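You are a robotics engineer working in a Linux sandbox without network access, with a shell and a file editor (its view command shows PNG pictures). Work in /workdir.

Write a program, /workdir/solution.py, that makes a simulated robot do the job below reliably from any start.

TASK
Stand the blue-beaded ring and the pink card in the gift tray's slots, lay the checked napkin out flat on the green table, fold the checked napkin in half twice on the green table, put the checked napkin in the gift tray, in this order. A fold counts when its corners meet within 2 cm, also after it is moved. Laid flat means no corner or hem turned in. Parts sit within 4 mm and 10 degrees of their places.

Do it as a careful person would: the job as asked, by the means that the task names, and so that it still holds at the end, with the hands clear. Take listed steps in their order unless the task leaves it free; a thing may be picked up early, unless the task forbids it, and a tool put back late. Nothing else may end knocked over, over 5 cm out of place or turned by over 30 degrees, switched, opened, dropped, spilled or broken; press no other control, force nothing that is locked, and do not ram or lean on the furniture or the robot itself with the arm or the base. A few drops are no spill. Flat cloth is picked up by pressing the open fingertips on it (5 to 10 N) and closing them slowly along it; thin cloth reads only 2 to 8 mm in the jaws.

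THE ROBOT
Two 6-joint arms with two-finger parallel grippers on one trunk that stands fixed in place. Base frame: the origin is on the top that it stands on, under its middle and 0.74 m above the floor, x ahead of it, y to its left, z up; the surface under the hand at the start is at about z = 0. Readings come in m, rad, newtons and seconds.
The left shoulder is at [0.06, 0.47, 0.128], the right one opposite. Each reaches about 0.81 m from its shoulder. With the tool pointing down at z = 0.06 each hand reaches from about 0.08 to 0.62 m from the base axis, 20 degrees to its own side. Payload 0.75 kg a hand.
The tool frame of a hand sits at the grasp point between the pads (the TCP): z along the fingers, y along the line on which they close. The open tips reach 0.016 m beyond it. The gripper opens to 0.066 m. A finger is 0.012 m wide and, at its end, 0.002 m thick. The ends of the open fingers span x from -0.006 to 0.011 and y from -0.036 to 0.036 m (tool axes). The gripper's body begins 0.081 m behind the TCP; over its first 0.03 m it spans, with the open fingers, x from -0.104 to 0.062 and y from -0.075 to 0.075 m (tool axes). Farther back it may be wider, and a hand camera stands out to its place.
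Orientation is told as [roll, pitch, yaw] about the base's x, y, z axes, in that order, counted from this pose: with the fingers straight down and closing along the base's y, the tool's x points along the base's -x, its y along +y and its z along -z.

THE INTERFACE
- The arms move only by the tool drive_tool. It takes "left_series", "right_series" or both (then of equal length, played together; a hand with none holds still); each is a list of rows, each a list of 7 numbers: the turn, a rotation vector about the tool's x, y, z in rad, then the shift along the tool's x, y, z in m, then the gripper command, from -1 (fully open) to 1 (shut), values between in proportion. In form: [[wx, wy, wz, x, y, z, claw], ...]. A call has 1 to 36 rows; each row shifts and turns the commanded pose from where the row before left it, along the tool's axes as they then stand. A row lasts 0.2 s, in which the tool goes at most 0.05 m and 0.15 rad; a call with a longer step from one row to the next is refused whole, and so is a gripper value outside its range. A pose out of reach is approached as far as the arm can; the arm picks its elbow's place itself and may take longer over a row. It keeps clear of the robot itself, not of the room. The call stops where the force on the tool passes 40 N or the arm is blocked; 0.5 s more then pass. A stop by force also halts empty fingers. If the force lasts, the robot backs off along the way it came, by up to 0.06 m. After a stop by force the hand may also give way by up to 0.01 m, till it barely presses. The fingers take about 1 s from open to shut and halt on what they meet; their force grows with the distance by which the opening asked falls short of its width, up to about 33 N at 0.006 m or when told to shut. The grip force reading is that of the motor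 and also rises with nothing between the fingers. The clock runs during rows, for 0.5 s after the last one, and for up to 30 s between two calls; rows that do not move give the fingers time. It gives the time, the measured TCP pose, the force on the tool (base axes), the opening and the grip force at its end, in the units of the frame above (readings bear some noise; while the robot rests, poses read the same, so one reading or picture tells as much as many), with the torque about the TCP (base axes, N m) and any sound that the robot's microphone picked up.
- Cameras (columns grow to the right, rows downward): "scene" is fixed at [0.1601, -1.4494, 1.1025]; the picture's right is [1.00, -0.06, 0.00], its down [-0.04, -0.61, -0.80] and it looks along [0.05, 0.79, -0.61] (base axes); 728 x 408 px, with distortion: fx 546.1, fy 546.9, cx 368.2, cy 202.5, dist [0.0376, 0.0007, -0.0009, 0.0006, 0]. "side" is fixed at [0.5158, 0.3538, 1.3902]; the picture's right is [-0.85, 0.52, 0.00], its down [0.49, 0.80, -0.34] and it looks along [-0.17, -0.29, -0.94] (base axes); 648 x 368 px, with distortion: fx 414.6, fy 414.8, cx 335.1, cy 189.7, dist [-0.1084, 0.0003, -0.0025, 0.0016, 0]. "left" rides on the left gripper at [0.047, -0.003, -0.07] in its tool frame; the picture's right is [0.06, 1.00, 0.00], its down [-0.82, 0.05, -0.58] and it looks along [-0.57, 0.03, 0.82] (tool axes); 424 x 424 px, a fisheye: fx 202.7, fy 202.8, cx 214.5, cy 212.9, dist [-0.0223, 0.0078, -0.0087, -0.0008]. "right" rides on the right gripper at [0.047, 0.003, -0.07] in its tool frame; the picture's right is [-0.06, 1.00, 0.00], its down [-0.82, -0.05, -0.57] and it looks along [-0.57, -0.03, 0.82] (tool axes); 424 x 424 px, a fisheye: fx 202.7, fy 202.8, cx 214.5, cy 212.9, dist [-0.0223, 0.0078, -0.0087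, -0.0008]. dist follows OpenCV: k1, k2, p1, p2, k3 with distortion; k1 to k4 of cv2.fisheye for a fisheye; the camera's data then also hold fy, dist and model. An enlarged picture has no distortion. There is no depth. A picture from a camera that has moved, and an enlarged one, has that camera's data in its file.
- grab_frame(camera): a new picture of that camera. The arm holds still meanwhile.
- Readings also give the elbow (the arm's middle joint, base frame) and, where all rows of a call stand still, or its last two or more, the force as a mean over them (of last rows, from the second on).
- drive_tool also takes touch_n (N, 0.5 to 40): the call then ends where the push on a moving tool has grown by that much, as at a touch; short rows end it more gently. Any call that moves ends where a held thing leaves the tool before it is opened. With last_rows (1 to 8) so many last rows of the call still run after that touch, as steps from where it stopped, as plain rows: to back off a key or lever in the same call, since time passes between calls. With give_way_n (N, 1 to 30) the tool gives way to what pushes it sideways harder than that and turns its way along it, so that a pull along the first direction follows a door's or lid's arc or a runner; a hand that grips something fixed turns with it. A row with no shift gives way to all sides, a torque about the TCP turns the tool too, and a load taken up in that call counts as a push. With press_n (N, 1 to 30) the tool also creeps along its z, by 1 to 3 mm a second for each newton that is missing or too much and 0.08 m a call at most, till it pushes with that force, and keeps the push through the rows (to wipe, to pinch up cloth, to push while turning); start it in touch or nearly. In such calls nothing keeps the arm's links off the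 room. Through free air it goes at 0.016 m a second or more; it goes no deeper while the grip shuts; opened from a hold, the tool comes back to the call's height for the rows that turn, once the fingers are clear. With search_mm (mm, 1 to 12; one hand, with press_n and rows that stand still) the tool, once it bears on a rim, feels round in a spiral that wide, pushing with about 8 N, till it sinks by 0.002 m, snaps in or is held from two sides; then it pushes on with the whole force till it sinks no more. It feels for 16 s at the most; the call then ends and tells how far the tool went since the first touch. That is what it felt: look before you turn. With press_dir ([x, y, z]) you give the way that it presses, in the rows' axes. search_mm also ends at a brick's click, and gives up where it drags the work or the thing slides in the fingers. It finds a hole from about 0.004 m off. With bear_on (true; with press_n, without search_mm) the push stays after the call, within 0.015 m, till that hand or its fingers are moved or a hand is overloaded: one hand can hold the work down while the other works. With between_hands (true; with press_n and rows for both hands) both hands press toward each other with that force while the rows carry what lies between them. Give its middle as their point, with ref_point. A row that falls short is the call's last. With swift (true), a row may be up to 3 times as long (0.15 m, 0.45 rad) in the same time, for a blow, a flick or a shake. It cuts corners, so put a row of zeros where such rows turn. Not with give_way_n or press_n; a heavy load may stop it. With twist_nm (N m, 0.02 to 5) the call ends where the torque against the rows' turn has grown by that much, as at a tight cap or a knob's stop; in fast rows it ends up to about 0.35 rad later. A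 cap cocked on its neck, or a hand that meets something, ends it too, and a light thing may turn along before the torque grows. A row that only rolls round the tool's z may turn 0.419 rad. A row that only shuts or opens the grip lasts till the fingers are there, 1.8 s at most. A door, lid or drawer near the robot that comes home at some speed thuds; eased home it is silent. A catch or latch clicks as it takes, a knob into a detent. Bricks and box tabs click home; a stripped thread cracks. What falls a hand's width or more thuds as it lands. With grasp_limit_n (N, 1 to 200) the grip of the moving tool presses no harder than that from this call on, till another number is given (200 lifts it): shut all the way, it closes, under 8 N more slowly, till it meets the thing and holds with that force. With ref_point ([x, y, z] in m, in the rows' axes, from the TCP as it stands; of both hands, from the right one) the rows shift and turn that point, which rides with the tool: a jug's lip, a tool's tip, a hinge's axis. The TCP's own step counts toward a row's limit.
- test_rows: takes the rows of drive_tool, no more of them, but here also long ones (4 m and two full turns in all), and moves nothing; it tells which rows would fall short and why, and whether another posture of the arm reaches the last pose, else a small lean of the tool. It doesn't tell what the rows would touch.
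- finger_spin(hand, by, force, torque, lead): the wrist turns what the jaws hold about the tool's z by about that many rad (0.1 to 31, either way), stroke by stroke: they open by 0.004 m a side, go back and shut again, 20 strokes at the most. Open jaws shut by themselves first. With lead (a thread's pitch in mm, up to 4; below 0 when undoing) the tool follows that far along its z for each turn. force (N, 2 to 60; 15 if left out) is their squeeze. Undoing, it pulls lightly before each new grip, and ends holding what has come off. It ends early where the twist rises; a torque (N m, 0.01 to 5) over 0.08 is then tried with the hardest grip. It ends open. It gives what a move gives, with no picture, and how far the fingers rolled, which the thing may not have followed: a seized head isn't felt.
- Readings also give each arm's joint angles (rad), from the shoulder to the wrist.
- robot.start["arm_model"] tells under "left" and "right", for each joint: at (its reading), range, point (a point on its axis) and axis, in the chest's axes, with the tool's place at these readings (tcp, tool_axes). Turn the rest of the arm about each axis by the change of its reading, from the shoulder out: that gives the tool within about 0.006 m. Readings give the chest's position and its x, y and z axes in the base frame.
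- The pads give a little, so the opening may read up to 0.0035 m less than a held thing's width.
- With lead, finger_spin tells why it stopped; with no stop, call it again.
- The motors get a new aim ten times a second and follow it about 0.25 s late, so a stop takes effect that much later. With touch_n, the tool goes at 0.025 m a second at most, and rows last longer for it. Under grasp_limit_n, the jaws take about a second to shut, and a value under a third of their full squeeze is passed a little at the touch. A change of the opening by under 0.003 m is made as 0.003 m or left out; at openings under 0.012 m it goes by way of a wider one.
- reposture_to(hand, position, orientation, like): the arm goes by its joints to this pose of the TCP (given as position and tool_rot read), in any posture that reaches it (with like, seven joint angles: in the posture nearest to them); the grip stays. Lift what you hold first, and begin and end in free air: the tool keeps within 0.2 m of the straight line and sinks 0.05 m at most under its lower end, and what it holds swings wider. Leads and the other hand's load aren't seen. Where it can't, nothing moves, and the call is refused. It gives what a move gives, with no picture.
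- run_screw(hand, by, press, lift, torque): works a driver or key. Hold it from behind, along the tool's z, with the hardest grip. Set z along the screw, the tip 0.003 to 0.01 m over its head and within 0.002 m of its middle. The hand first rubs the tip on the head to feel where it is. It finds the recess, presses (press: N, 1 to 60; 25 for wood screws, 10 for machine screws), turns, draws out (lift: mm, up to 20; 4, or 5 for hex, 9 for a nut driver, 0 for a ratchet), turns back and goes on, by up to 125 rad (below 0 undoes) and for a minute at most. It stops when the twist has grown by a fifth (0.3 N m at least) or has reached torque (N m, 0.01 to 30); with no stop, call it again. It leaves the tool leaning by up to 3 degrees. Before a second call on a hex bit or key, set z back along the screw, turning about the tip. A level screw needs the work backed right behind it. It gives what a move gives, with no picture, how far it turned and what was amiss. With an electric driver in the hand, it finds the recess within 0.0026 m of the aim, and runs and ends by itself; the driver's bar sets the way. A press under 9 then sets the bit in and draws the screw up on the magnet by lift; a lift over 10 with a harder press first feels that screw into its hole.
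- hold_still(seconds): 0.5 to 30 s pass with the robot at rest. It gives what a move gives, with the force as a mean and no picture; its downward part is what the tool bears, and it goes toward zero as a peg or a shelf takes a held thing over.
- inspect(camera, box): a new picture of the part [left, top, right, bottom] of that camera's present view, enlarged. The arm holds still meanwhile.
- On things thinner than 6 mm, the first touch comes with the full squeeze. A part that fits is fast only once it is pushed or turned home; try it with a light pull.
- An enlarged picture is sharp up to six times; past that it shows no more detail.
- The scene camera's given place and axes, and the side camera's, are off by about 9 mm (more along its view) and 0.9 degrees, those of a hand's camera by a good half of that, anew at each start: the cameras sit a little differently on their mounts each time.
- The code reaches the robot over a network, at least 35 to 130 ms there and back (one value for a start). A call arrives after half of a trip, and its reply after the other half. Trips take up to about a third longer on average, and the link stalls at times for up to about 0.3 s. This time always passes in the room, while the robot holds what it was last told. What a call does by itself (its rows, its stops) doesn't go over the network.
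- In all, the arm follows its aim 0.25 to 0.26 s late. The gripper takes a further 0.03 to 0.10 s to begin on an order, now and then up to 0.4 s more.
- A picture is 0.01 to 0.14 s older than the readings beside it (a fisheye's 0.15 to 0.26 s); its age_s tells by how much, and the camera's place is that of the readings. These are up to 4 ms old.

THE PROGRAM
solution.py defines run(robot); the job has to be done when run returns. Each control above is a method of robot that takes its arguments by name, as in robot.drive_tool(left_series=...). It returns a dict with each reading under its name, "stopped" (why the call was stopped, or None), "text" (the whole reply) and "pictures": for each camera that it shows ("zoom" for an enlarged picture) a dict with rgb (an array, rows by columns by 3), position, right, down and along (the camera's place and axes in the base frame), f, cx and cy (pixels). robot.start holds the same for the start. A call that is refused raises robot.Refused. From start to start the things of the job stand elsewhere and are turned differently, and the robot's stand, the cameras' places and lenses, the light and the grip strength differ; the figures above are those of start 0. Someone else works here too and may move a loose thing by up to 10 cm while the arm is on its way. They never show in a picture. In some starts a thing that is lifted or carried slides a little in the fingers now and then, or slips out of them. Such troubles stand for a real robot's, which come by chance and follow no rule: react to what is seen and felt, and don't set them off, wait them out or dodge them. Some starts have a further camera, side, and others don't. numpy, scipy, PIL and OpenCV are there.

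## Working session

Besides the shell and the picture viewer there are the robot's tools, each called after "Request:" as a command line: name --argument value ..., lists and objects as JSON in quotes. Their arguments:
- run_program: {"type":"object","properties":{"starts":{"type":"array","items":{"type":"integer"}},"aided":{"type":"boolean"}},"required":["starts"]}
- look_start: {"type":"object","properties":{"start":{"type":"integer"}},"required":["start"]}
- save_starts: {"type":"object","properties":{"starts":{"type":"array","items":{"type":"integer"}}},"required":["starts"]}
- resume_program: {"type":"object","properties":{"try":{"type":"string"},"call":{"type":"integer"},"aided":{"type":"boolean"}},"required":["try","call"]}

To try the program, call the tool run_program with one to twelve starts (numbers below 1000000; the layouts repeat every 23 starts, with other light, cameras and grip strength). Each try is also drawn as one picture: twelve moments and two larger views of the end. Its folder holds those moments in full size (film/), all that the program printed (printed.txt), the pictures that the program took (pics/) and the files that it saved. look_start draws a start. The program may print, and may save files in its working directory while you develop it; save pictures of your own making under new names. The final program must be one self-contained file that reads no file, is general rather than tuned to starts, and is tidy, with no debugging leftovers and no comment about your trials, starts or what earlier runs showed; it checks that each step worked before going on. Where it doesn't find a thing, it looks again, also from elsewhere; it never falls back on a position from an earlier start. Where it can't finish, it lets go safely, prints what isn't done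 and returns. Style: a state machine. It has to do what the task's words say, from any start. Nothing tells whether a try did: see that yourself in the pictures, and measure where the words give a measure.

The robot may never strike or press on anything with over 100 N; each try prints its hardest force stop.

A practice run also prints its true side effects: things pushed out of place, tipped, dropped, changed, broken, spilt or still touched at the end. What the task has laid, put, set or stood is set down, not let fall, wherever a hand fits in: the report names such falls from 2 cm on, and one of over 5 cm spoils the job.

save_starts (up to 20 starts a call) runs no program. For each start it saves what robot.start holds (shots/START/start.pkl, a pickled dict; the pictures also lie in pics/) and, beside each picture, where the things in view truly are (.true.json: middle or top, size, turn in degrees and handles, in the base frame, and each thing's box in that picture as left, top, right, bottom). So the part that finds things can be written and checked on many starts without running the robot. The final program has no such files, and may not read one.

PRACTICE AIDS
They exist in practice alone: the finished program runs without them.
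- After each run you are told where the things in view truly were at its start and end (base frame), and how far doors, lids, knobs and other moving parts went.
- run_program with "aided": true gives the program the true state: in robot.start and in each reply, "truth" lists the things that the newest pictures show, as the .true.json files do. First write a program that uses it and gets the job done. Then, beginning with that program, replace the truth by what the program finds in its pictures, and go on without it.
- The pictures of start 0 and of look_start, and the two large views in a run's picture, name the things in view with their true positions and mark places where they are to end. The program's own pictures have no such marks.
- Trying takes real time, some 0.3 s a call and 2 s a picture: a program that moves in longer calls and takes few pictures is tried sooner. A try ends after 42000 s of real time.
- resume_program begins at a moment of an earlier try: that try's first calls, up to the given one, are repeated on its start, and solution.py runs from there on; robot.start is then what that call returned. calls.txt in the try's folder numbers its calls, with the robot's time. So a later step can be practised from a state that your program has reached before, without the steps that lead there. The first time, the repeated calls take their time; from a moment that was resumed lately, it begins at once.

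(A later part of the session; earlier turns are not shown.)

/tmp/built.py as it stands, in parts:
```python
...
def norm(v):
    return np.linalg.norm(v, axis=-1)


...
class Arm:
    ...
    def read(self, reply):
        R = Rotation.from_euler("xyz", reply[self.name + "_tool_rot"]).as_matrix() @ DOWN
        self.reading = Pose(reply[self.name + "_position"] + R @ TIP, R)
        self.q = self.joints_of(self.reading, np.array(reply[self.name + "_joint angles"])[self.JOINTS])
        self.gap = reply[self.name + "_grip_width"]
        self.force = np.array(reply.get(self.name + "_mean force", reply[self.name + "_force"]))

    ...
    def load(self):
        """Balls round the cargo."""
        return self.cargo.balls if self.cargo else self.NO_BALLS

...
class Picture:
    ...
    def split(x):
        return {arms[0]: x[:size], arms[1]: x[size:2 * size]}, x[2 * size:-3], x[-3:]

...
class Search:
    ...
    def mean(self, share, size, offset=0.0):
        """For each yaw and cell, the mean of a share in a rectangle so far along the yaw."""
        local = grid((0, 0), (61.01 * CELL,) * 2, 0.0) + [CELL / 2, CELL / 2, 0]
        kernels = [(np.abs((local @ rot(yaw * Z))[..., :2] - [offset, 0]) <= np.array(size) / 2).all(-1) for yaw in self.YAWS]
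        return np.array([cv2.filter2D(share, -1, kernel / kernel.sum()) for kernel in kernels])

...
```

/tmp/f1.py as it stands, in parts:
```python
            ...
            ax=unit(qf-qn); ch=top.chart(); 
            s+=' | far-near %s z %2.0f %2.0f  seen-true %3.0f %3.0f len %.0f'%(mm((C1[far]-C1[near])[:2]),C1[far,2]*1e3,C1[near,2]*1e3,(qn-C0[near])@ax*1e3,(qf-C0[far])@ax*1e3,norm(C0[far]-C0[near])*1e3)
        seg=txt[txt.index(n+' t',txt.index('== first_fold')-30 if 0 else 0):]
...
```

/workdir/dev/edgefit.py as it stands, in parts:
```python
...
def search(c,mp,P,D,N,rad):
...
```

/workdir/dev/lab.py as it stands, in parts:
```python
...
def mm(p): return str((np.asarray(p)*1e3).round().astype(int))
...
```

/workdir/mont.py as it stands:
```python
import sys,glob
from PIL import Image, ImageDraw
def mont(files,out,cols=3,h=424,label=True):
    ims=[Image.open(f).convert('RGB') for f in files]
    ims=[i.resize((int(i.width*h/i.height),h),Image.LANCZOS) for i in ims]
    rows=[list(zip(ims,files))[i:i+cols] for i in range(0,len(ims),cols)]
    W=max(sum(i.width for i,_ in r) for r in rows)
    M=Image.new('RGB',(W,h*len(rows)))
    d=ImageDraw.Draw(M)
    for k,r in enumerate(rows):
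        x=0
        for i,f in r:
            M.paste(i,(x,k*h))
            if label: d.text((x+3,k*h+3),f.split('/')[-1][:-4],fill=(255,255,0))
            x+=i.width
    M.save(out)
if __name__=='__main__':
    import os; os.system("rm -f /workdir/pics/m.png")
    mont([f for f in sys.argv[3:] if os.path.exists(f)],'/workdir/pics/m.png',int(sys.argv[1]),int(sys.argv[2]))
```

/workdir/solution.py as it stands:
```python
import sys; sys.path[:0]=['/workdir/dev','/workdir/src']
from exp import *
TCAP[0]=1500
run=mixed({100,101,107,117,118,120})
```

```bash
cd /workdir && for s in runs/109_start*; do sed -E 's/\[real [0-9]+\] //g' $s/out.txt | awk -v s=${s##*start} '/== second_fold/{p=1; print "--",s,$0; next} /== flatten|== block_back/{if(p)print "   ->",$4; p=0} p&&/== (smooth|place|stow)/{print "  ",$4} p&&/NAP|rumple|flap|: /{print}' | sed -E 's/area 0\.[0-9]+//; s/ +/ /g; s/open 0\.[0-9]+//' | cut -c1-230; done
```

```text
-- 100 481 t1053 == second_fold
 484 NAP dev 9 sides [184 336 164 290] folds (None, None) |  top 18 pairs 8 37 [ -89 -215 8] [ -98 -250 -2] [ 238 -171 13] [ 231 -175 12] cuts [ 3 6 13 11]
 498 NAP dev 9 sides [181 176 158 176] folds (None, None) |  top 34 worst 41 [ 241 -174 11] [ 248 -168 10] [ 239 -167 8] [ 217 -143 2] cuts [10 2 9 6]
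-- 101 219 t496 == second_fold
 222 NAP dev 16 sides [189 336 168 286] folds (None, None) |  top 23 pairs 16 32 [ -91 -258 -1] [-102 -229 -8] [ 232 -186 2] [ 237 -171 2] cuts [ 3 4 11 2]
 236 NAP dev 3 sides [174 174 181 170] folds (2, None) |  top 26 worst 33 [ 232 -159 18] [ 226 -191 12] [ 235 -187 4] [ 239 -172 4] cuts [ 5 2 15 4]
 rumple 0.057
 smooth_napkin
 249 NAP dev 2 sides [172 171 181 170] folds (2, None) |  top 26 worst 30 [ 234 -176 16] [ 237 -158 12] [ 234 -187 5] [ 238 -174 4] cuts [ 5 6 11 2]
 rumple 0.017
 smooth_napkin
smooth_napkin: the napkin can't be smoothed where it lies
 at smooth_flap:670<smooth_napkin:248
 252 NAP dev 3 sides [173 171 181 170] folds (2, None) |  top 26 worst 30 [ 234 -176 16] [ 237 -158 12] [ 234 -187 5] [ 238 -174 4] cuts [ 4 6 12 2]
 rumple 0.005
 place_napkin
 263 NAP dev 2 sides [174 173 170 182] folds (2, None) |  top 26 worst 30 [383 108 15] [367 113 12] [395 105 5] [383 111 4] cuts [ 6 5 4 10]
 rumple 0.000
 flap tip [ -5. -10.] at 0.63
 stow_napkin
 288 NAP dev 3 sides [167 165 163 165] folds (2, None) |  top 29 worst 27 [ 379 -250 21] [ 363 -243 19] [ 388 -248 9] [ 379 -246 8] cuts [1 6 3 2]
 rumple 0.000
 flap tip [1. 3.] at 0.28
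 -> block_back
-- 106 331 t785 == second_fold
 334 NAP dev 20 sides [183 347 174 290] folds (None, 1) |  top 14 pairs 12 14 [ -89 -254 4] [-100 -252 1] [ 234 -174 3] [ 247 -178 1] cuts [ 7 12 9 4]
 348 NAP dev 4 sides [179 178 175 171] folds (2, 2) |  top 25 worst 16 [ 239 -178 2] [ 240 -175 2] [ 252 -177 1] [ 253 -171 1] cuts [ 5 5 11 7]
 rumple 0.084
 smooth_napkin
 361 NAP dev 3 sides [179 178 175 170] folds (2, 2) |  top 21 worst 20 [ 234 -181 2] [ 240 -175 2] [ 252 -177 1] [ 252 -172 1] cuts [4 4 9 3]
 rumple 0.044
 smooth_napkin
 373 NAP dev 3 sides [180 180 175 170] folds (2, None) |  top 22 worst 21 [ 234 -181 2] [ 252 -171 2] [ 240 -175 2] [ 252 -177 1] cuts [4 4 9 3]
 rumple 0.049
 smooth_napkin
 387 NAP dev 3 sides [179 177 176 170] folds (2, 2) |  top 21 worst 19 [ 233 -181 2] [ 250 -172 2] [ 240 -175 2] [ 252 -177 1] cuts [5 5 8 3]
 rumple 0.025
 -> flatten
-- 108 434 t858 == second_fold
 437 NAP dev 13 sides [193 337 159 291] folds (None, 1) |  top 21 pairs 6 13 [ -94 -259 1] [ -94 -246 -1] [ 238 -180 5] [ 237 -176 1] cuts [3 5 5 3]
 451 NAP dev 2 sides [176 171 165 171] folds (2, 2) |  top 47 worst 14 [ 233 -174 5] [ 240 -183 1] [ 245 -180 1] [ 242 -175 1] cuts [5 7 4 5]
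 rumple 0.131
 smooth_napkin
 464 NAP dev 2 sides [175 172 166 171] folds (2, 2) |  top 25 worst 15 [ 240 -143 5] [ 245 -154 2] [ 251 -152 1] [ 249 -146 1] cuts [4 7 5 5]
 rumple 0.089
 smooth_napkin
 477 NAP dev 2 sides [173 168 169 177] folds (2, 2) |  top 25 worst 14 [ 255 -109 5] [ 256 -121 2] [ 263 -120 1] [ 263 -114 1] cuts [7 3 4 5]
 rumple 0.083
 smooth_napkin
 488 NAP dev 2 sides [174 169 169 176] folds (2, 2) |  top 25 worst 14 [276 -82 5] [275 -94 2] [281 -95 1] [282 -89 1] cuts [7 4 3 6]
 rumple 0.072
 -> flatten
-- 117 156 t313 == second_fold
 159 NAP dev 13 sides [189 338 169 287] folds (None, 1) |  top 12 pairs 3 6 [ -92 -249 -1] [ -94 -251 -3] [ 239 -186 2] [ 239 -180 1] cuts [ 7 11 6 2]
 173 NAP dev 4 sides [177 175 179 175] folds (2, 2) |  top 14 worst 13 [ 243 -180 12] [ 238 -180 9] [ 239 -185 1] [ 240 -180 1] cuts [5 5 8 4]
 rumple 0.000
 place_napkin
 184 NAP dev 1 sides [172 173 179 172] folds (2, 2) |  top 14 worst 13 [382 113 12] [381 109 9] [387 108 1] [381 111 1] cuts [5 3 4 8]
 rumple 0.000
 flap tip [-4. -1.] at 0.58
 stow_napkin
 209 NAP dev 2 sides [163 163 167 165] folds (2, 2) |  top 22 worst 10 [ 384 -233 16] [ 382 -237 14] [ 385 -233 6] [ 382 -231 6] cuts [6 5 5 1]
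 rumple 0.000
 flap tip [5. 8.] at 0.24
 -> block_back
-- 118 152 t314 == second_fold
 155 NAP dev 13 sides [189 333 170 286] folds (None, 1) |  top 16 pairs 14 14 [ -96 -254 -3] [ -97 -240 -5] [ 236 -186 2] [ 232 -173 1] cuts [4 4 6 1]
 169 NAP dev 2 sides [177 172 178 173] folds (2, None) |  top 31 worst 25 [ 231 -172 21] [ 239 -187 3] [ 241 -185 2] [ 237 -174 1] cuts [7 3 5 2]
 rumple 0.208
 smooth_napkin
 180 NAP dev 2 sides [177 172 181 174] folds (2, None) |  top 21 worst 25 [ 230 -173 21] [ 239 -187 3] [ 241 -185 2] [ 237 -174 1] cuts [5 3 7 4]
 rumple 0.009
 place_napkin
 192 NAP dev 2 sides [176 173 175 172] folds (2, None) |  top 20 worst 23 [386 92 20] [402 94 3] [400 96 2] [388 95 1] cuts [4 5 3 4]
 rumple 0.000
 flap tip [-1. -5.] at 0.51
 stow_napkin
 218 NAP dev 2 sides [170 165 166 169] folds (2, None) |  top 24 worst 21 [ 372 -256 24] [ 382 -248 7] [ 380 -246 7] [ 373 -248 6] cuts [5 8 4 2]
 rumple 0.000
 flap tip [3. 2.] at 0.31
 -> block_back
-- 82 306 t587 == second_fold
 309 NAP dev 9 sides [185 330 171 295] folds (None, 1) |  top 16 pairs 8 12 [ -99 -247 5] [ -94 -245 -1] [ 234 -189 1] [ 235 -177 1] cuts [3 5 8 1]
 326 NAP dev 4 sides [178 171 179 172] folds (2, 2) |  top 20 worst 18 [ 226 -189 9] [ 233 -192 2] [ 237 -188 1] [ 238 -178 1] cuts [3 4 9 2]
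 rumple 0.007
 place_napkin
 338 NAP dev 2 sides [176 176 172 175] folds (2, 2) |  top 20 worst 17 [382 98 9] [387 103 2] [383 108 1] [374 111 1] cuts [4 5 3 8]
 rumple 0.018
 smooth_napkin
smooth_napkin: the hands can't be raised
 at withdraw:188<smooth_flap:676<smooth_napkin:248
while letting go: the hands can't be raised
 351 NAP dev 1 sides [176 172 176 176] folds (2, 2) |  top 16 worst 15 [344 110 7] [355 111 2] [352 116 1] [344 121 1] cuts [5 5 7 3]
 rumple 0.000
 place_napkin
 362 NAP dev 2 sides [176 173 175 176] folds (2, 2) |  top 16 worst 14 [380 106 7] [390 110 2] [386 114 1] [378 117 1] cuts [2 3 5 8]
 rumple 0.000
 flap tip [-6. -7.] at 0.59
 stow_napkin
 387 NAP dev 5 sides [152 169 171 165] folds (None, 2) |  top 31 worst 12 [ 375 -237 11] [ 383 -230 6] [ 381 -232 6] [ 376 -231 6] cuts [ 5 7 11 6]
 rumple 0.044
 smooth_napkin
 398 NAP dev 3 sides [152 167 173 173] folds (None, None) |  top 32 worst 38 [ 345 -214 6] [ 379 -231 6] [ 378 -233 6] [ 374 -232 6] cuts [ 5 2 8 23]
 -> flatten
-- 92 484 t981 == second_fold
 487 NAP dev 2 sides [175 339 176 296] folds (None, None) |  top 12 pairs 17 20 [ -99 -262 6] [ -99 -274 -10] [ 233 -204 12] [ 240 -191 4] cuts [ 0 5 12 6]
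 501 NAP dev 2 sides [178 173 178 177] folds (2, 2) |  top 27 worst 17 [ 254 -207 5] [ 249 -191 3] [ 244 -206 3] [ 252 -198 3] cuts [ 5 4 3 17]
 rumple 0.002
 place_napkin
 511 NAP dev 2 sides [174 173 174 173] folds (2, 2) |  top 26 worst 16 [404 51 5] [388 50 2] [401 40 2] [396 51 2] cuts [ 1 3 3 12]
 rumple 0.001
 flap tip [2. 2.] at 0.68
 stow_napkin
 536 NAP dev 3 sides [168 164 166 175] folds (2, 2) |  top 28 worst 15 [ 382 -289 9] [ 390 -294 9] [ 385 -295 8] [ 375 -292 8] cuts [13 1 2 3]
 rumple 0.000
 flap tip [6. 5.] at 0.28
 -> block_back
```

```bash
cd /workdir && python /tmp/f1.py 2>&1 | sed -E 's/far-near//g; s/seen-true/s-t/g; s/ +/ /g' | cut -c1-175
```

```text
095/84 108 turn -4 | [ 3 -3] z 1 1 s-t 1 -1 len 340 | [ 6 -4] z 3 1 s-t -1 3 len 342 [[0.5, 0.1, -2.2], [0.2, -1.1, -2.1]] [0.0
095/94 176 turn -2 | [10 -3] z 2 1 s-t -4 1 len 342 | [ 15 -11] z 16 1 s-t -0 4 len 341 [[0.7, -1.4, -1.6], [-0.4, 0.1, -1.5]] [0.
099/83 161 turn -1 | [1 4] z 1 1 s-t 2 -1 len 337 | [6 0] z 12 8 s-t 4 3 len 333 [[0.8, 0.1, -0.8], [-0.3, 0.5, 0.6]] [0.00
099/95 87 turn -3 | [ 3 -1] z 1 1 s-t 11 10 len 335 | [2 1] z 3 1 s-t 10 8 len 346 [[-1.2, 0.6, -2.9], [0.1, -0.1, -0.1]] [0.
099/98 162 turn 4 | [9 4] z 8 7 s-t -1 -5 len 336 | [6 3] z 3 2 s-t -3 -4 len 339 [[-1.2, -0.7, -2.4], [0.3, -0.2, -0.5]] [0
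103/79 119 turn -2 | [ 9 -5] z 1 2 s-t 4 4 len 338 | [ 6 -5] z 1 1 s-t -8 2 len 337 [[-0.3, 1.5, -1.8], [-0.3, -0.2, -2.4]] [0
103/83 170 turn -2 | [-4 -2] z 6 1 s-t 6 10 len 344 | [-23 -30] z 2 9 s-t -43 31 len 259 [[-0.0, 0.5, -1.7], [0.5, 0.1, 1.1]] [0.00
103/95 115 turn 4 | [-7 26] z 2 1 s-t -8 31 len 304 | [ 3 10] z 2 1 s-t 10 10 len 345 [[-1.7, 0.8, -3.2], [-0.1, -1.2, -0.7]] [0
108/85 435 turn -0 | [22 -9] z 1 1 s-t -13 -6 len 340 | [ 20 -13] z 4 1 s-t -7 -2 len 341 [[-0.5, 0.7, -1.6], [-1.7, 0.5, -2.3]] [0.
108/86 266 turn 1 | [6 3] z 6 1 s-t 6 8 len 343 | [ 1 -5] z 1 1 s-t 8 7 len 344 [[-0.7, 0.3, -2.0], [-0.2, 0.4, -1.4]] [0.
108/87 349 turn -1 | [11 -1] z 5 1 s-t -6 3 len 336 | [ 5 -7] z 11 1 s-t 0 9 len 338 [[-1.3, 1.4, -2.9], [-2.0, 0.4, -2.8]] [0.
108/88 332 turn -1 | [11 -3] z 1 1 s-t 1 1 len 340 | [18 -3] z 10 7 s-t -3 4 len 335 [[-1.1, 1.4, -2.7], [0.7, -0.4, -0.8]] [0.
108/88 567 turn 0 | [11 -2] z 6 6 s-t -6 6 len 337 | [ 5 -2] z 3 1 s-t -0 3 len 336 [[-0.4, 0.8, -2.7], [-0.3, -0.3, -0.7]] [0
108/89 324 turn -4 | [ 11 -33] z 1 10 s-t -4 4 len 336 | [ 8 -1] z 1 1 s-t -2 -3 len 344 [[-1.2, 1.8, -1.9], [-0.3, 0.3, -0.5]] [0.
108/90 366 turn -3 | [14 -1] z 1 1 s-t -3 -1 len 342 | [ 7 -1] z 1 1 s-t -6 -7 len 345 [[-1.1, 1.3, -1.4], [-1.8, -1.2, -1.5]] [0
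09/100 131 turn 2 | [22 20] z 1 1 s-t 4 5 len 339 | [-30 5] z 2 3 s-t 11 8 len 338 [[-0.4, 0.3, -1.5], [0.2, -0.7, -1.6]] [0.
09/100 445 turn 3 | [-36 18] z 11 1 s-t 0 6 len 342 | [-3 9] z 12 12 s-t -5 0 len 338 [[0.2, -0.1, -1.7], [1.1, -0.9, -1.7]] [0.
09/101 183 turn 0 | [-33 -6] z 1 1 s-t 4 9 len 340 | [14 -7] z 4 3 s-t -3 3 len 340 [[-0.4, 0.5, -1.8], [2.0, 1.5, -0.5]] [0.0
09/106 294 turn -2 | [ -6 -10] z 4 5 s-t 2 -0 len 344 | [ -8 -10] z 3 1 s-t -2 6 len 335 [[1.7, -0.3, -1.6], [-0.3, -2.1, -1.1]] [0
09/107 228 turn -1 | [ -7 -11] z 7 8 s-t -2 5 len 343 | [ 1 -10] z 6 1 s-t 4 1 len 345 [[-0.3, 0.3, -1.3], [0.3, -1.4, -1.8]] [0.
09/107 413 turn 1 | [ 4 -30] z 1 1 s-t 2 3 len 346 | [ 6 -18] z 1 4 s-t 5 17 len 329 [[-0.4, 1.1, -1.0], [-0.1, -1.2, -2.6]] [0
09/108 399 turn -2 | [12 -2] z 4 1 s-t -4 -7 len 345 | [4 0] z 5 1 s-t -4 -3 len 344 [[-0.2, -0.7, 0.7], [-0.4, 0.9, 0.8]] [0.0
09/117 120 turn -2 | [ 2 -2] z 1 1 s-t -4 5 len 334 | [ 6 -1] z 2 1 s-t -7 -2 len 339 [[-1.6, 1.2, -2.0], [0.3, 0.2, -0.9]] [0.0
09/118 116 turn -1 | [16 0] z 1 1 s-t -7 9 len 330 | [14 4] z 2 1 s-t -2 3 len 343 [[-1.0, 0.1, -2.1], [-0.7, -0.4, -2.1]] [0
09/120 256 turn -1 | [-12 -12] z 1 1 s-t -0 -0 len 346 | [ 2 -14] z 1 1 s-t 2 2 len 345 [[0.0, 0.1, -2.0], [0.0, -0.3, -2.4]] [0.0
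109/82 268 turn -2 | [ 4 -3] z 8 1 s-t 4 6 len 339 | [11 -3] z 1 1 s-t -8 -3 len 340 [[-1.6, -0.9, -1.8], [0.8, -0.8, -2.2]] [0
109/82 528 turn 1 | [13 15] z 1 1 s-t 0 -2 len 346 | [-18 23] z 14 17 s-t -6 2 len 340 [[-1.0, -0.8, -1.9], [0.3, -0.0, -2.5]] [0
109/91 322 turn 1 | [-12 -15] z 1 2 s-t 3 4 len 346 | [ 12 -17] z 8 1 s-t 5 6 len 344 [[-0.6, 0.6, -1.5], [0.1, -1.0, -1.9]] [0.
109/92 211 turn 1 | [ -9 -17] z 7 1 s-t -4 3 len 338 | [ 5 -21] z 1 1 s-t 5 12 len 336 [[-0.2, -0.0, -0.3], [0.0, 1.9, 0.8]] [0.0
109/92 449 turn -0 | [-13 7] z 10 1 s-t 9 8 len 343 | [-11 10] z 4 12 s-t 6 9 len 345 [[-0.5, -0.8, -0.2], [0.5, 0.0, 0.8]] [0.0
```

```bash
cd /workdir && for s in runs/109_start*; do echo "-- ${s##*start}"; sed -E 's/\[real [0-9]+\] //g' $s/out.txt | python3 -c "
import sys,re
o=''
for l in sys.stdin:
    m=re.search(r'NAP area ([\d.]+).*open ([\d.]+)',l)
    if m: o+=' (%s'%m[2][1:] if m[2][0]=='0' else ' (1.0'; o+=')'
    m=re.search(r'flaw ([\d.]+) corners \[(.*?)\]',l)
    if m: o=o[:-1]+' f%.0f)'%float(m[1])
    m=re.search(r' hem ([\d.]+)(\w) \[ *(-?\d+) +(-?\d+)\] \[ *(-?\d+) +(-?\d+)\]',l)
    if m:
        a=[int(x) for x in m.groups()[2:]]; mx,my=(a[0]+a[2])/2,(a[1]+a[3])/2; dx,dy=abs(a[0]-a[2]),abs(a[1]-a[3])
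        o+=' %s%s'%(m[2],('far' if mx>360 else 'near') if dy>1.7*dx else 'side' if dx>1.7*dy else 'diag')
    if ' trail ' in l: o+=' T'
    if '== first_fold' in l: o+=' FOLD'
    if re.match(r'\w+: ',l): o+=' !'+l.split(': ')[1][:22].strip()+'!'
print(o)"; done
```

```text
-- 100
 (.23) T (.42) Adiag (.61) Hfar (.69) Hnear (.99 f5) Hfar (.97 f11) Hnear (.97 f4) FOLD (.48) T (.40) Hside (.50) Hfar (.47) Afar (.50) T (.37) Hdiag (.49) Hfar !a pinch came up empty! (.47) Hdiag (.90 f44) Afar (.93 f19) Hfar (.95 f24) Hnear (.94 f10) Hfar (.99 f9) Hfar (1.0 f10) Hfar (.98 f11) Hnear (.98 f8) Hfar (.98 f3) FOLD (.50) (.50) (.49) (.26)
-- 101
 (.23) T (.48) Aside (.65) Anear (.87 f32) Hfar (.98 f14) Hfar (.97 f11) Hnear (.97 f12) Hnear (.98 f27) Afar (.94 f41) Hnear (1.0 f1) FOLD (.50) (.50) (.50) (.26) (.26) !the napkin can't be sm! (.26) (.26) (.26)
-- 106
 !the ring is not where! !the fallen ring is out! !the fallen ring is out! !the fallen ring is out! !the fallen ring is out! !the fallen ring is out! !the fallen ring is out! !the fallen ring is out! !the fallen ring is out! !the fallen ring is out! !the fallen ring is out! !the fallen ring is out! !the fallen ring is out! !the fallen ring is out! (.21) T (.25) Adiag (.24) Hfar (.68) Hside (.94 f28) Hnear (.99 f14) Hnear (.96 f13) Hfar (.89 f62) Hnear (.96 f6) Hfar (1.0 f2) FOLD (.51) (.51) (.51) (.26) (.26) (.26) (.26) T (.22) T (.29) T (.41) Afar !stopped in row 2 (righ! (.17) T (.40) Afar (.51) Hside (.76) Hside (.88 f36) Hfar (.81)
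-- 107
 (.21) T (.46) Anear (.59) Hfar (.91 f62) Hnear (.98 f11) Hfar (1.0 f10) Hfar (.98 f11) Hfar (1.0 f11) Hnear (.97 f27) Hfar (.99 f10) Hnear (1.0 f9) Hfar (1.0 f1) FOLD (.49) T (.36) Adiag (.48) Hfar (.97 f35) Hfar (.99 f12) Hnear (1.0 f12) Hfar (.98 f11) Hnear (1.0 f12) Hfar (.98 f13) Hnear (.98 f4) FOLD (.51) T (.38) T !a pinch came up empty! (.38) T (.38) Adiag (.67)
-- 108
 (.24) T !a pinch came up empty! (.25) T (.49) Aside !a pinch came up empty! (.48) Aside !stopped in row 5 (left! (.48) T !stopped in row 3 (left! (.49) T (.34) Hside (.38) Hdiag (.72) Hside (.95 f20) Hfar (.90 f29) Hnear (.90 f66) Hfar (.95 f6) Hnear (.98 f3) FOLD (.50) (.50) (.49) (.26) (.26) (.26) (.26) T !a pinch came up empty! (.26) T (.24) T (.19) T (.40) T (.31) T (.37) Afar (.63) Hside (.93 f32) Hfar (.96 f5)
-- 113
 (.25) T (.27) Aside (.59) Hfar (.65) Hnear (.97 f19) Hfar (.93 f35) Hfar (.91 f36) Hfar (.98 f18) Hnear (.99 f11) Hfar (.98 f12) Hfar (.99 f12) Hnear (.87 f43) Afar (.84 f35) Hnear (.92 f28) Hfar (.97 f27) Hfar (.97 f27) Hside (.97 f12) Hnear (.99 f12) Hfar (.99 f13) Anear (.92 f30) Hnear (.93 f25) Hfar !a pinch came up empty! (.91 f21) Hnear (.98 f13) Hfar (.25)
-- 117
 (.22) T (.38) Adiag (.62) Hfar (.91 f29) Hnear (.92 f24) Hnear (.99 f2) FOLD (.51) (.51) (.49) (.26) (.27) (.26)
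-- 118
 (.20) T (.43) Aside (.69) Hfar (.97 f28) Hfar (.97 f27) Hfar (.97 f4) FOLD (.50) (.51) (.49) (.26) (.27) (.26) (.26)
-- 120
 (.21) T !a pinch came up empty! (.22) T (.29) Aside (.64) Hfar (.79) Anear (.72) Hside (.70) Hnear (.64) Afar (.88 f44) Hnear (1.0 f12) Hfar !stopped in row 4 (left! (.90 f24) Anear (.91 f27) Hfar (.99 f1) FOLD (.52) T (.27) Aside (.29) Afar (.27) T (.36) Aside (.49) Hdiag (.52) Hdiag (.79) Hnear (.91 f17) Hnear (.92 f10) Hfar (.97 f6)
-- 82
 (.21) T (.41) T (.33) Hdiag (.72) Hside (.87 f48) Hfar (.92 f44) Hnear (.95 f16) Hnear (.96 f32) Hfar (.98 f0) FOLD (.50) (.50) (.49) (.26) (.26) !the hands can't be rai! (.27) (.27) (.25) (.25) T (.22) T (.30) Hdiag (.53) Hside (.62) Hside (.91 f25) Hnear (.91 f37) Hfar (.98 f4) FOLD (.50) T !stopped in row 4 (righ! (.50) T (.28) Hside (.57)
-- 91
 (.22) T (.31) Adiag !stopped in row 2 (righ! (.14) T (.17) T (.19) T (.30) Afar (.83) Hfar (.96 f20) Hfar (.95 f8) Hnear (1.0 f2) FOLD (.50) T (.31) Aside (.42) Hnear (.47) Hnear (.45) T (.37) Hdiag !a pinch came up empty! (.36) Hdiag !a pinch came up empty! (.35) Hdiag (.48) T (.40) Hdiag !a pinch came up empty! (.36) T !stopped in row 4 (left! (.38) T (.40) Hfar !a pinch came up empty! (.37) Afar (.41)
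-- 92
 !stopped in row 8 (left! (.25) T (.36) Adiag (.75) Hside (.97 f5) FOLD (.50) T (.40) T (.31) T (.34) Hdiag (.52) Hside (.83) Hfar (.97 f26) Hfar (.97 f18) Hnear !a pinch came up empty! (.95 f17) Hfar (.97 f10) Hnear (.93 f12) Hfar (.97 f9) Hfar (.98 f10) Hnear (.98) FOLD (.50) (.51) (.50) (.26) (.26) (.26)
```

```bash
cd /workdir && cat > /tmp/fl.py <<'EOF'
import sys,glob,re; sys.path[:0]=['/workdir/dev','/workdir/src']
from lab import *
for s in sys.argv[1:]:
    run='/workdir/runs/109_start'+s; txt=open(run+'/out.txt').read()
    for m in re.finditer(r' (\d+) NAP area.*open ([\d.]+) top (\d+).*\n +flaw ([\d.]+) corners (\[.*?\]) z (\[.*?\])\n(.*\n.*\n.*\n)',txt):
        if float(m[2])<0.95: continue
        C=pickle.load(open(run+'/v/%03d_top.pkl'%int(m[1]),'rb'))[2]; c=C.mean(0)
        o=[np.argmax((C-c)@w) for w in([-1,-1,0],[-1,1,0],[1,-1,0],[1,1,0])]; K=C[o]
        h=re.search(r'hem ([\d.]+\w) \[ *(\d+)',m[7])
        print(s,m[1],m[2],'top',m[3],'f',m[4],'ids',''.join(map(str,o)),'near %.0f far %.0f R %.0f L %.0f diag %.0f %.0f'%tuple(1e3*norm(K[i]-K[j]) for i,j in((0,1),(2,3),(0,2),(1,3),(0,3),(1,2))),'z',mm(K[:,2]),'seen',m[5],h and (h[1],h[2]))
EOF
python /tmp/fl.py 107 100 113 92 101 | sed -E 's/ +/ /g'
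```

```text
107 102 0.98 top 6 f 10.6 ids 1023 near 325 far 338 R 321 L 344 diag 462 477 z [1 1 1 1] seen [11. 2. 2. -1.] ('2.60H', '504')
107 121 1.00 top 7 f 10.2 ids 1023 near 325 far 340 R 331 L 344 diag 462 485 z [1 1 1 1] seen [10. -1. -1. -1.] ('2.22H', '515')
107 138 0.98 top 7 f 11.1 ids 1023 near 325 far 341 R 331 L 345 diag 464 485 z [1 1 1 2] seen [11. 0. 0. -1.] ('1.96H', '520')
107 155 1.00 top 8 f 11.2 ids 1023 near 325 far 334 R 331 L 344 diag 458 485 z [1 1 1 3] seen [11. -2. -2. 1.] ('1.98H', '195')
107 174 0.97 top 16 f 27.1 ids 1023 near 299 far 345 R 331 L 344 diag 447 484 z [1 1 1 2] seen [27. -1. -1. -3.] ('2.21H', '494')
107 192 0.99 top 8 f 10.5 ids 1023 near 320 far 343 R 332 L 344 diag 463 484 z [1 1 1 3] seen [10. -1. -1. -2.] ('1.85H', '194')
107 210 1.00 top 6 f 9.1 ids 1023 near 328 far 340 R 332 L 346 diag 466 486 z [1 3 2 4] seen [ 9. -1. -1. -5.] ('2.65H', '506')
107 228 1.00 top 8 f 0.8 ids 1023 near 337 far 341 R 343 L 345 diag 479 487 z [1 4 1 4] seen [-0. -2. -2. -0.] None
107 303 0.97 top 22 f 34.8 ids 3201 near 331 far 327 R 302 L 321 diag 418 486 z [1 1 1 1] seen [35. 0. 0. 11.] ('2.51H', '504')
107 323 0.99 top 10 f 11.7 ids 3201 near 336 far 326 R 343 L 329 diag 457 486 z [10 1 1 1] seen [ 1. -0. -0. 12.] ('2.35H', '196')
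107 341 1.00 top 8 f 11.7 ids 3201 near 340 far 325 R 345 L 329 diag 462 484 z [8 8 1 1] seen [-4. -3. -3. 12.] ('2.04H', '506')
107 359 0.98 top 9 f 11.3 ids 3201 near 338 far 326 R 345 L 328 diag 461 484 z [8 9 1 1] seen [-4. -3. -3. 11.] ('2.15H', '186')
107 377 1.00 top 8 f 11.6 ids 3201 near 338 far 326 R 345 L 329 diag 462 484 z [7 1 2 1] seen [-3. -2. -2. 12.] ('1.77H', '510')
107 395 0.98 top 18 f 12.6 ids 3201 near 338 far 300 R 347 L 324 diag 439 484 z [7 1 1 1] seen [ 7. -2. -2. 13.] ('2.10H', '186')
107 413 0.98 top 9 f 3.6 ids 3201 near 344 far 339 R 346 L 329 diag 473 487 z [7 1 1 1] seen [ 1. -2. -2. 4.] None
100 96 0.99 top 12 f 5.4 ids 1023 near 344 far 339 R 341 L 331 diag 479 479 z [1 1 1 4] seen [2. 3. 3. 2.] ('2.97H', '502')
100 114 0.97 top 16 f 10.6 ids 1023 near 344 far 326 R 336 L 327 diag 467 476 z [1 1 1 1] seen [8. 3. 3. 6.] ('2.33H', '196')
100 131 0.97 top 12 f 3.7 ids 1023 near 336 far 333 R 339 L 338 diag 477 475 z [1 3 1 5] seen [4. 0. 0. 4.] None
100 332 0.95 top 13 f 24.2 ids 2130 near 323 far 330 R 342 L 293 diag 472 437 z [ 1 1 12 7] seen [ 5. 15. 24. 5.] ('2.20H', '206')
100 370 0.99 top 14 f 9.4 ids 2130 near 323 far 336 R 338 L 327 diag 486 450 z [ 1 1 14 7] seen [-0. 9. 2. -0.] ('1.92H', '516')
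100 389 1.00 top 12 f 10.4 ids 2130 near 323 far 336 R 339 L 327 diag 484 452 z [ 1 1 12 7] seen [ 1. 10. 2. 1.] ('1.94H', '512')
100 408 0.98 top 13 f 10.7 ids 2130 near 325 far 336 R 336 L 326 diag 484 451 z [ 2 1 13 7] seen [ 0. 11. 2. 0.] ('2.38H', '192')
100 426 0.98 top 14 f 8.0 ids 2130 near 340 far 338 R 341 L 329 diag 487 465 z [ 1 1 12 2] seen [-1. 8. -1. -1.] ('2.52H', '510')
100 445 0.98 top 13 f 3.0 ids 2130 near 338 far 334 R 342 L 338 diag 487 469 z [ 1 1 12 2] seen [-0. 2. 2. -0.] None
113 249 0.97 top 19 f 19.0 ids 2130 near 324 far 341 R 344 L 306 diag 477 452 z [2 1 1 1] seen [ 3. 19. 2. 3.] ('3.07H', '502')
113 301 0.98 top 15 f 18.3 ids 2130 near 321 far 311 R 338 L 320 diag 485 425 z [1 1 1 2] seen [-1. 14. 18. -1.] ('2.22H', '183')
113 320 0.99 top 13 f 10.8 ids 2130 near 326 far 338 R 345 L 318 diag 486 451 z [1 1 1 2] seen [-1. 11. 4. -1.] ('1.79H', '502')
113 338 0.98 top 12 f 11.7 ids 2130 near 323 far 341 R 346 L 316 diag 480 457 z [3 1 1 1] seen [ 2. 12. -1. 2.] ('1.92H', '511')
113 355 0.99 top 7 f 12.1 ids 2130 near 319 far 322 R 329 L 328 diag 483 433 z [2 1 1 1] seen [-0. 11. 12. -0.] ('1.74H', '190')
113 423 0.97 top 16 f 27.4 ids 2130 near 308 far 334 R 341 L 319 diag 482 436 z [ 5 13 1 1] seen [-0. 27. 5. -0.] ('1.70H', '515')
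113 441 0.97 top 16 f 27.3 ids 2130 near 307 far 337 R 338 L 317 diag 481 435 z [ 1 13 1 1] seen [ 2. 27. -1. 2.] ('1.69H', '207')
113 459 0.97 top 12 f 12.2 ids 3201 near 338 far 323 R 342 L 316 diag 454 478 z [1 1 1 1] seen [-0. 2. 2. 12.] ('2.33H', '180')
113 477 0.99 top 9 f 12.3 ids 3201 near 342 far 321 R 339 L 326 diag 452 486 z [1 1 1 1] seen [ 1. -3. -3. 12.] ('1.95H', '500')
113 496 0.99 top 9 f 12.6 ids 3201 near 341 far 326 R 345 L 320 diag 456 486 z [1 1 1 1] seen [ 0. -3. -3. 13.] ('1.88A', '213')
113 566 0.98 top 10 f 12.9 ids 3201 near 342 far 317 R 341 L 319 diag 451 480 z [1 2 3 1] seen [ 2. 1. 1. 13.] ('1.71H', '504')
92 211 0.97 top 11 f 5.2 ids 3201 near 341 far 335 R 338 L 336 diag 466 488 z [1 1 9 1] seen [ 5. -4. -4. 5.] None
92 333 0.97 top 11 f 26.4 ids 2130 near 301 far 340 R 342 L 311 diag 486 426 z [4 1 5 1] seen [-3. 26. 1. -3.] ('2.33H', '510')
92 349 0.97 top 12 f 17.9 ids 2130 near 319 far 341 R 344 L 315 diag 488 443 z [3 1 5 1] seen [-4. 18. 0. -4.] ('2.20H', '188')
92 367 0.95 top 15 f 16.9 ids 2130 near 294 far 343 R 338 L 315 diag 471 440 z [1 1 6 1] seen [ 7. 17. 4. 7.] ('2.17H', '508')
92 383 0.97 top 13 f 10.4 ids 2130 near 323 far 342 R 344 L 322 diag 485 455 z [2 1 6 1] seen [-2. 10. 1. -2.] ('1.97H', '186')
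92 415 0.97 top 14 f 9.2 ids 2130 near 328 far 338 R 343 L 334 diag 480 470 z [1 1 6 1] seen [-1. 9. -3. -1.] ('1.89H', '513')
92 431 0.98 top 14 f 10.1 ids 2130 near 329 far 339 R 344 L 335 diag 482 471 z [1 1 6 3] seen [-1. 10. -5. -1.] ('1.91H', '190')
101 97 0.98 top 10 f 14.2 ids 0312 near 311 far 338 R 331 L 327 diag 468 456 z [10 1 1 3] seen [ 6. 14. -2. 6.] ('2.23H', '538')
101 114 0.97 top 12 f 10.9 ids 0312 near 310 far 343 R 333 L 327 diag 467 460 z [11 1 1 2] seen [ 6. 11. -1. 6.] ('2.08H', '199')
101 131 0.97 top 19 f 12.2 ids 0312 near 312 far 326 R 320 L 321 diag 481 421 z [5 1 1 2] seen [ 1. 10. 12. 1.] ('1.81H', '190')
101 149 0.98 top 23 f 27.3 ids 0312 near 325 far 290 R 312 L 329 diag 479 406 z [6 1 8 1] seen [ 3. 11. 27. 3.] ('1.64A', '486')
101 183 1.00 top 9 f 0.7 ids 0312 near 342 far 340 R 340 L 340 diag 489 475 z [6 1 1 2] seen [-2. 1. 1. -2.] None
```

```bash
cd /workdir && ls runs/109_start107/v/*_top.png | sed -n '5,12p' | xargs python mont.py 4 440
```

```text
(no output)
```

View /workdir/pics/m.png

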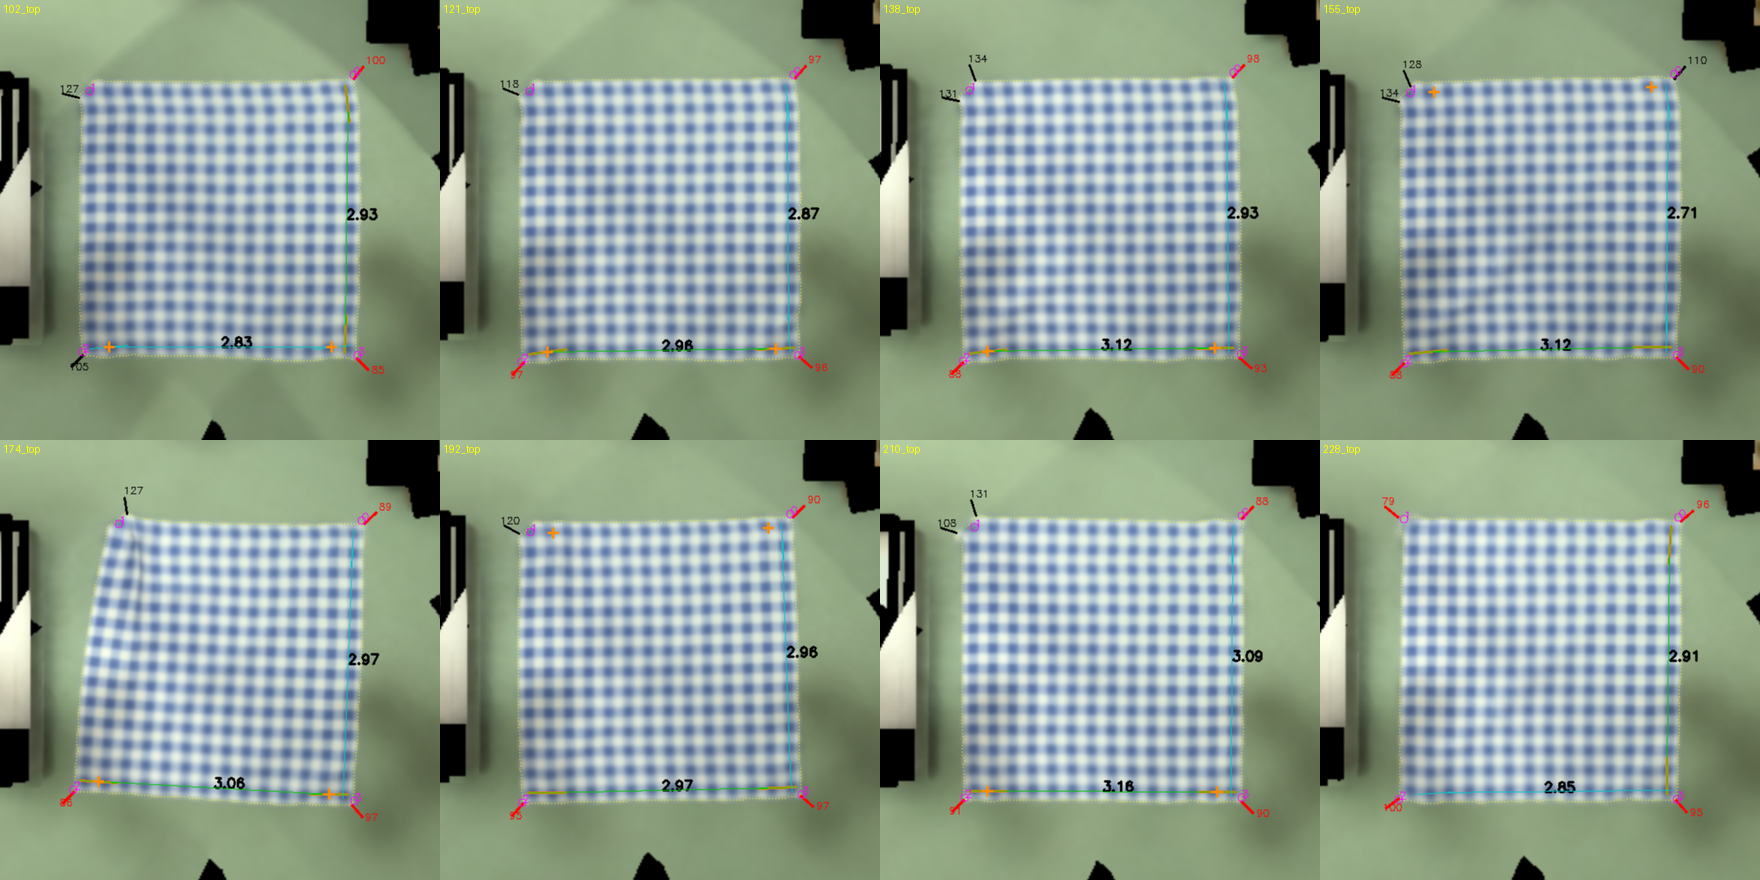

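```bash
cd /workdir && cut -c1-260 dev/ear.py; ls runs | awk -F_ '{print $1}' | uniq | tail -30 | tr '\n' ' '; for r in 096 097 098 100 101 104 105 106 107; do f=$(ls -d runs/${r}_* | head -1); echo "$r: $(ls -d runs/${r}_* | wc -l) $(tail -n +2 $f/solution.py | tr '\n' ' ' | cut -c1-330)"; done
```

```text
"""dev: local untucking experiments"""
from lab import *
def ears_of(top):
    q=top.quad(); out=[]
    for c,cut in zip(q.corners,q.cuts):
        f=top.outline[np.argmin(norm(top.outline-c))]; n=unit(at_height(c-q.corners.mean(0),0))
        out.append((cut,at_height(f,0),n))
    return out
def true_corner(d,p):
    C=corners(d,'right'); return int(np.argmin(norm((C-p)[:,:2])))
def rel(d,k,F,n,arm):
    C=np.array(d.truth['checked napkin']['own_corners']); t=np.cross(Z,n); c=C[k]-F; p=arm.pose.p-F
    return 'tip s%4.0f z%3.0f gap %.1f | corner s%4.0f t%4.0f z%3.0f top %.0f open %.2f'%(p@n*1e3,p[2]*1e3,arm.gap*1e3,c@n*1e3,c@t*1e3,c[2]*1e3,d.truth['checked napkin']['top_z']*1e3,d.truth['checked napkin']['lies_open'])
def plan_way(b,F,n,way,arms=None):
    opts=[]
    for arm in arms or b.arms:
        for sense in(1,-1):
            for skew in np.arange(-0.75,0.76,0.25):
                P=[Pose(F+s*n+z*Z,rolled(n,r,skew,sense)) for s,z,r in way]
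                with arm.supposing(0.04): c=b.ranked(arm,P[:1],skip=['bed'])
                if not c: continue
                try:
                    with arm.supposing(0.005): pl=b.plan({arm:P[1:]},{arm:c[0].q},skip=['arms','bed'])
                except NoWay: continue
                opts.append((c[0].cost+abs(skew)+max(np.exp(-arm.margin(q)/0.15) for q in pl[arm]),arm,P,skew))
    return min(opts,key=lambda o:o[0])[1:] if opts else (None,None,None)
def eye_on(b,arm,F,n):
    """the other hand looks at the place from the side"""
    o=b.other(arm); best=[]
    for a in np.arange(0,6.28,0.3):
        v=heading(a)
        for r,z in((0.2,0.06),(0.25,0.1)):
            for lean in(0.5,0.8,1.1):
                for c in b.ranked(o,[Pose(at_height(F-r*v,z),attitude(a,lean))]): best.append((c.cost+3*abs(v@n)+r,c.q))
    return [q for _,q in sorted(best,key=lambda x:x[0])]
def snap(d,b,arm,F,tag):
    keep(d,tag,b.zoom(b.other(arm),at_height((F+arm.pose.p)/2,0.02),0.06))
def try_ear(d,b,F,n,k,way,bite,mover,name,after=None,arms=None,pics=True):
    arm,P,skew=plan_way(b,F,n,way,arms)
    if arm is None: print(name,'NO WAY'); return
    print('==',name,arm.name,'skew %.2f'%skew,'F',mm(F),'n',n.round(2))
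    start=shifted(P[0],mover*bite/2*n); o=b.other(arm); qs=[arm.solve(p) for p in P]
    eye=next((q for q in (eye_on(b,arm,F,n) if pics else []) if all(x is None or b.clearance({arm:x,o:q})>0.01 for x in qs+[arm.solve(hovering(arm,start))])),o.parked)
    try: b.travel({arm:arm.solve(hovering(arm,start,0.06)),o:eye},widths={arm:bite,o:OPEN})
    except NoWay: b.travel({arm:arm.solve(hovering(arm,start,0.06)),o:o.parked},widths={arm:bite})
    def see(tag):
        snap(d,b,arm,F,name+'_'+tag) if pics else corners(d,'right')
        print('  ',d.n,tag.ljust(8),rel(d,k,F,n,arm))
    if pics: see('before')
    press(b,{arm:start},4); see('press')
    if mover: work_jaws(b,{arm:mover*n},0.0)
    else: b.grip({arm:0.0},pace=0.006)
    see('shut'); arm.push=np.zeros(3)
    for i,p in enumerate(P[1:]):
        b.move({arm:p},step=0.008,rest=1,free=False,skip=['bed','arms']); see('w%d'%i)
    if after: after(arm,see)
    else:
        b.bear_down([arm],4); work_jaws(b,{arm:jaw_toward(arm,n)},0.05); see('open')
    withdraw(b,[arm]); see('end')
    C=np.array(d.truth['checked napkin']['own_corners']); return C[k]
def view(d,job,tag):
    top=job.top=see_napkin(job.body,job.napkin); job.napkin=top.middle; C,s=ntr(d); q=top.quad()
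    print(' ',d.n,'t%.0f'%d.t,tag,'sides',mm(q.sides),'cuts',mm(q.cuts),'dev %.0f'%(q.strays*1e3),s,sides(d))
    cv2.imwrite(f'v/{d.n:03d}_{tag}_top.png',draw(top,C)); return top
def pull_out(b,n,by,tilt=0.3,width=OPEN):
    def after(arm,see):
        b.bear_down([arm],4); j=jaw_toward(arm,n); work_jaws(b,{arm:j},width); see('open')
        tip=arm.aim.p+width/2*j; R=rot(tilt*np.cross(Z,n)); P=Pose(tip+R@(arm.aim.p-tip),R@arm.aim.R)
        b.follow({arm:[P,shifted(P,by*n)]},step=0.01,free=False,skip=['bed','arms']); see('pull')
    return after
def plan_pinned(b,F,n,way,middle):
    opts=[]
    for arm in b.arms:
        o=b.other(arm)
        pins=[c for dist in(0.2,0.25) for c in pinch_choices(b,o,Grip(F-dist*n,bearing(n)+np.pi/2),(0,0.5,-0.5))[:8]]
        for sense in(1,-1):
            for skew in np.arange(-0.75,0.76,0.25):
                P=[Pose(F+s*n+z*Z,rolled(n,r,skew,sense)) for s,z,r in way]
                with arm.supposing(0.04): c=b.ranked(arm,P[:1],skip=['bed'])
                if not c: continue
                for pin in sorted(pins,key=lambda c:c.cost)[:16]:
                    opts.append((c[0].cost+abs(skew)+pin.cost,arm,P,skew,c[0].q,pin))
    for cost,arm,P,skew,q,pin in sorted(opts,key=lambda o:o[0]):
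        o=b.other(arm)
        if b.clearance({arm:q,o:pin.q},['bed'])<0.004: continue
        try:
            with arm.supposing(0.02): b.plan({arm:P[1:],o:[pin.pose]*(len(P)-1)},{arm:q,o:pin.q},skip=['bed'])
            return arm,P,skew,pin.pose
        except NoWay: continue
    return None,None,None,None
def try_pinned(d,b,F,n,k,inset,bite,lift,name,reach=0.045,spread=0.025,pics=True,force=4):
    s0=-inset-bite
    way=[(s0,TOUCH,0)]+[(s0+s,z,r) for s,z,r in lift]+[(reach,TOUCH,0)]
    arm,P,skew,pin=plan_pinned(b,F,n,way,None)
    if arm is None: print(name,'NO WAY'); return
    o=b.other(arm); print('==',name,arm.name,'skew %.2f'%skew,'F',mm(F),'n',n.round(2),'pin',mm(pin.p))
    start=shifted(P[0],bite/2*n)
    b.travel({arm:arm.solve(hovering(arm,start,0.06)),o:o.solve(hovering(o,pin,0.06))},widths={arm:bite,o:0.04})
    def see(tag):
        keep(d,name+'_'+tag,b.zoom(arm,at_height(arm.pose.p+0.01*n,arm.pose.p[2]/2),0.07)) if pics else corners(d,'right')
        print('  ',d.n,tag.ljust(8),rel(d,k,F,n,arm))
    press(b,{arm:start,o:pin},4); see('press')
    work_jaws(b,{arm:n},0.0); see('shut'); arm.push=np.zeros(3)
    for i,p in enumerate(P[1:-1]):
        b.move({arm:p},step=0.008,rest=1,free=False,skip=['bed','arms'])
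        if i in(0,len(P)-3): see('w%d'%i)
    b.bear_down([arm],force); work_jaws(b,{arm:n},spread); see('open')
    b.move({arm:shifted(arm.aim,((P[-1].p-arm.aim.p)@n)*n)},step=0.012,free=False,skip=['bed','arms']); print('   force',arm.force.round(),o.force.round())
    withdraw(b,b.arms); see('end')
080 081 082 083 084 085 086 087 088 089 090 091 092 093 094 095 096 097 098 099 100 101 102 103 104 105 106 107 108 109 096: 1 from ear import * def go(robot):     d,job,st=go_on(robot,'/workdir/runs/095_start83/c132.pkl'); b=job.body; HOOK[0]=lambda *a:None     if type(robot).__name__=='Fake': robot.body=b; sys.stdout=sys.__stdout__     E=ears_of(job.top); print([(round(c,3),mm(f)) for c,f,n in E])     cut,F,n=max(E,key=lambda e:e[0]); k=true_corner(d,
097: 1 from ear import * def go(robot):     d,job,st=go_on(robot,'/workdir/runs/095_start83/c132.pkl'); b=job.body; HOOK[0]=lambda *a:None     if type(robot).__name__=='Fake': robot.body=b; sys.stdout=sys.__stdout__; import ear; ear.see_napkin=lambda b,p:job.top     for i in range(3):         E=ears_of(job.top); cut,F,n=max(E,key=lambd
098: 1 from ear import * def go(robot):     d,job,st=go_on(robot,'/workdir/runs/095_start83/c132.pkl'); b=job.body; HOOK[0]=lambda *a:None     if type(robot).__name__=='Fake': robot.body=b; sys.stdout=sys.__stdout__; import ear; ear.see_napkin=lambda b,p:job.top     for i in range(2):         E=ears_of(job.top); cut,F,n=max(E,key=lambd
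100: 1 import time def run(robot):     t=time.time(); robot.hold_still(seconds=4); print(time.strftime('%H:%M:%S',time.gmtime(t)),time.time()-t)     open('/tmp/par.txt','a').write('%s %s\n'%(time.strftime('%H:%M:%S',time.gmtime(t)),time.time()-t)) 
101: 1 import time def run(robot):     t=time.time(); robot.hold_still(seconds=4); print(time.strftime('%H:%M:%S',time.gmtime(t)),time.time()-t)     open('/tmp/par.txt','a').write('%s %s\n'%(time.strftime('%H:%M:%S',time.gmtime(t)),time.time()-t)) 
104: 1 from page import * run=page_test('/workdir/runs/099_start95/c120.pkl',[ {'way':'P0','place':0.074,'lean':0.0}, {'way':'P0','place':0.074,'lean':0.7}, {'way':'P4','place':0.074}, {'way':'P2','place':0.092}, ],104) 
105: 1 from page import * run=page_test('/workdir/runs/099_start95/c120.pkl',[ {'way':'P0','place':0.074,'lean':0.0}, {'way':'P0','place':0.074,'lean':0.7}, {'way':'P4','place':0.074}, {'way':'P2','place':0.092}, ],104) 
106: 1 from page import * run=page_test('/workdir/runs/099_start95/c120.pkl',[ {'way':'P0','place':0.074,'lean':0.0}, {'way':'P0','place':0.074,'lean':0.7}, {'way':'P4','place':0.074}, {'way':'P2','place':0.092}, ],104) 
107: 1 from page import * run=page_test('/workdir/runs/099_start95/c120.pkl',[ {'way':'P0','place':0.074,'lean':0.0}, {'way':'P0','place':0.074,'lean':0.7}, {'way':'P4','place':0.074}, {'way':'P2','place':0.092}, ],104) 
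```

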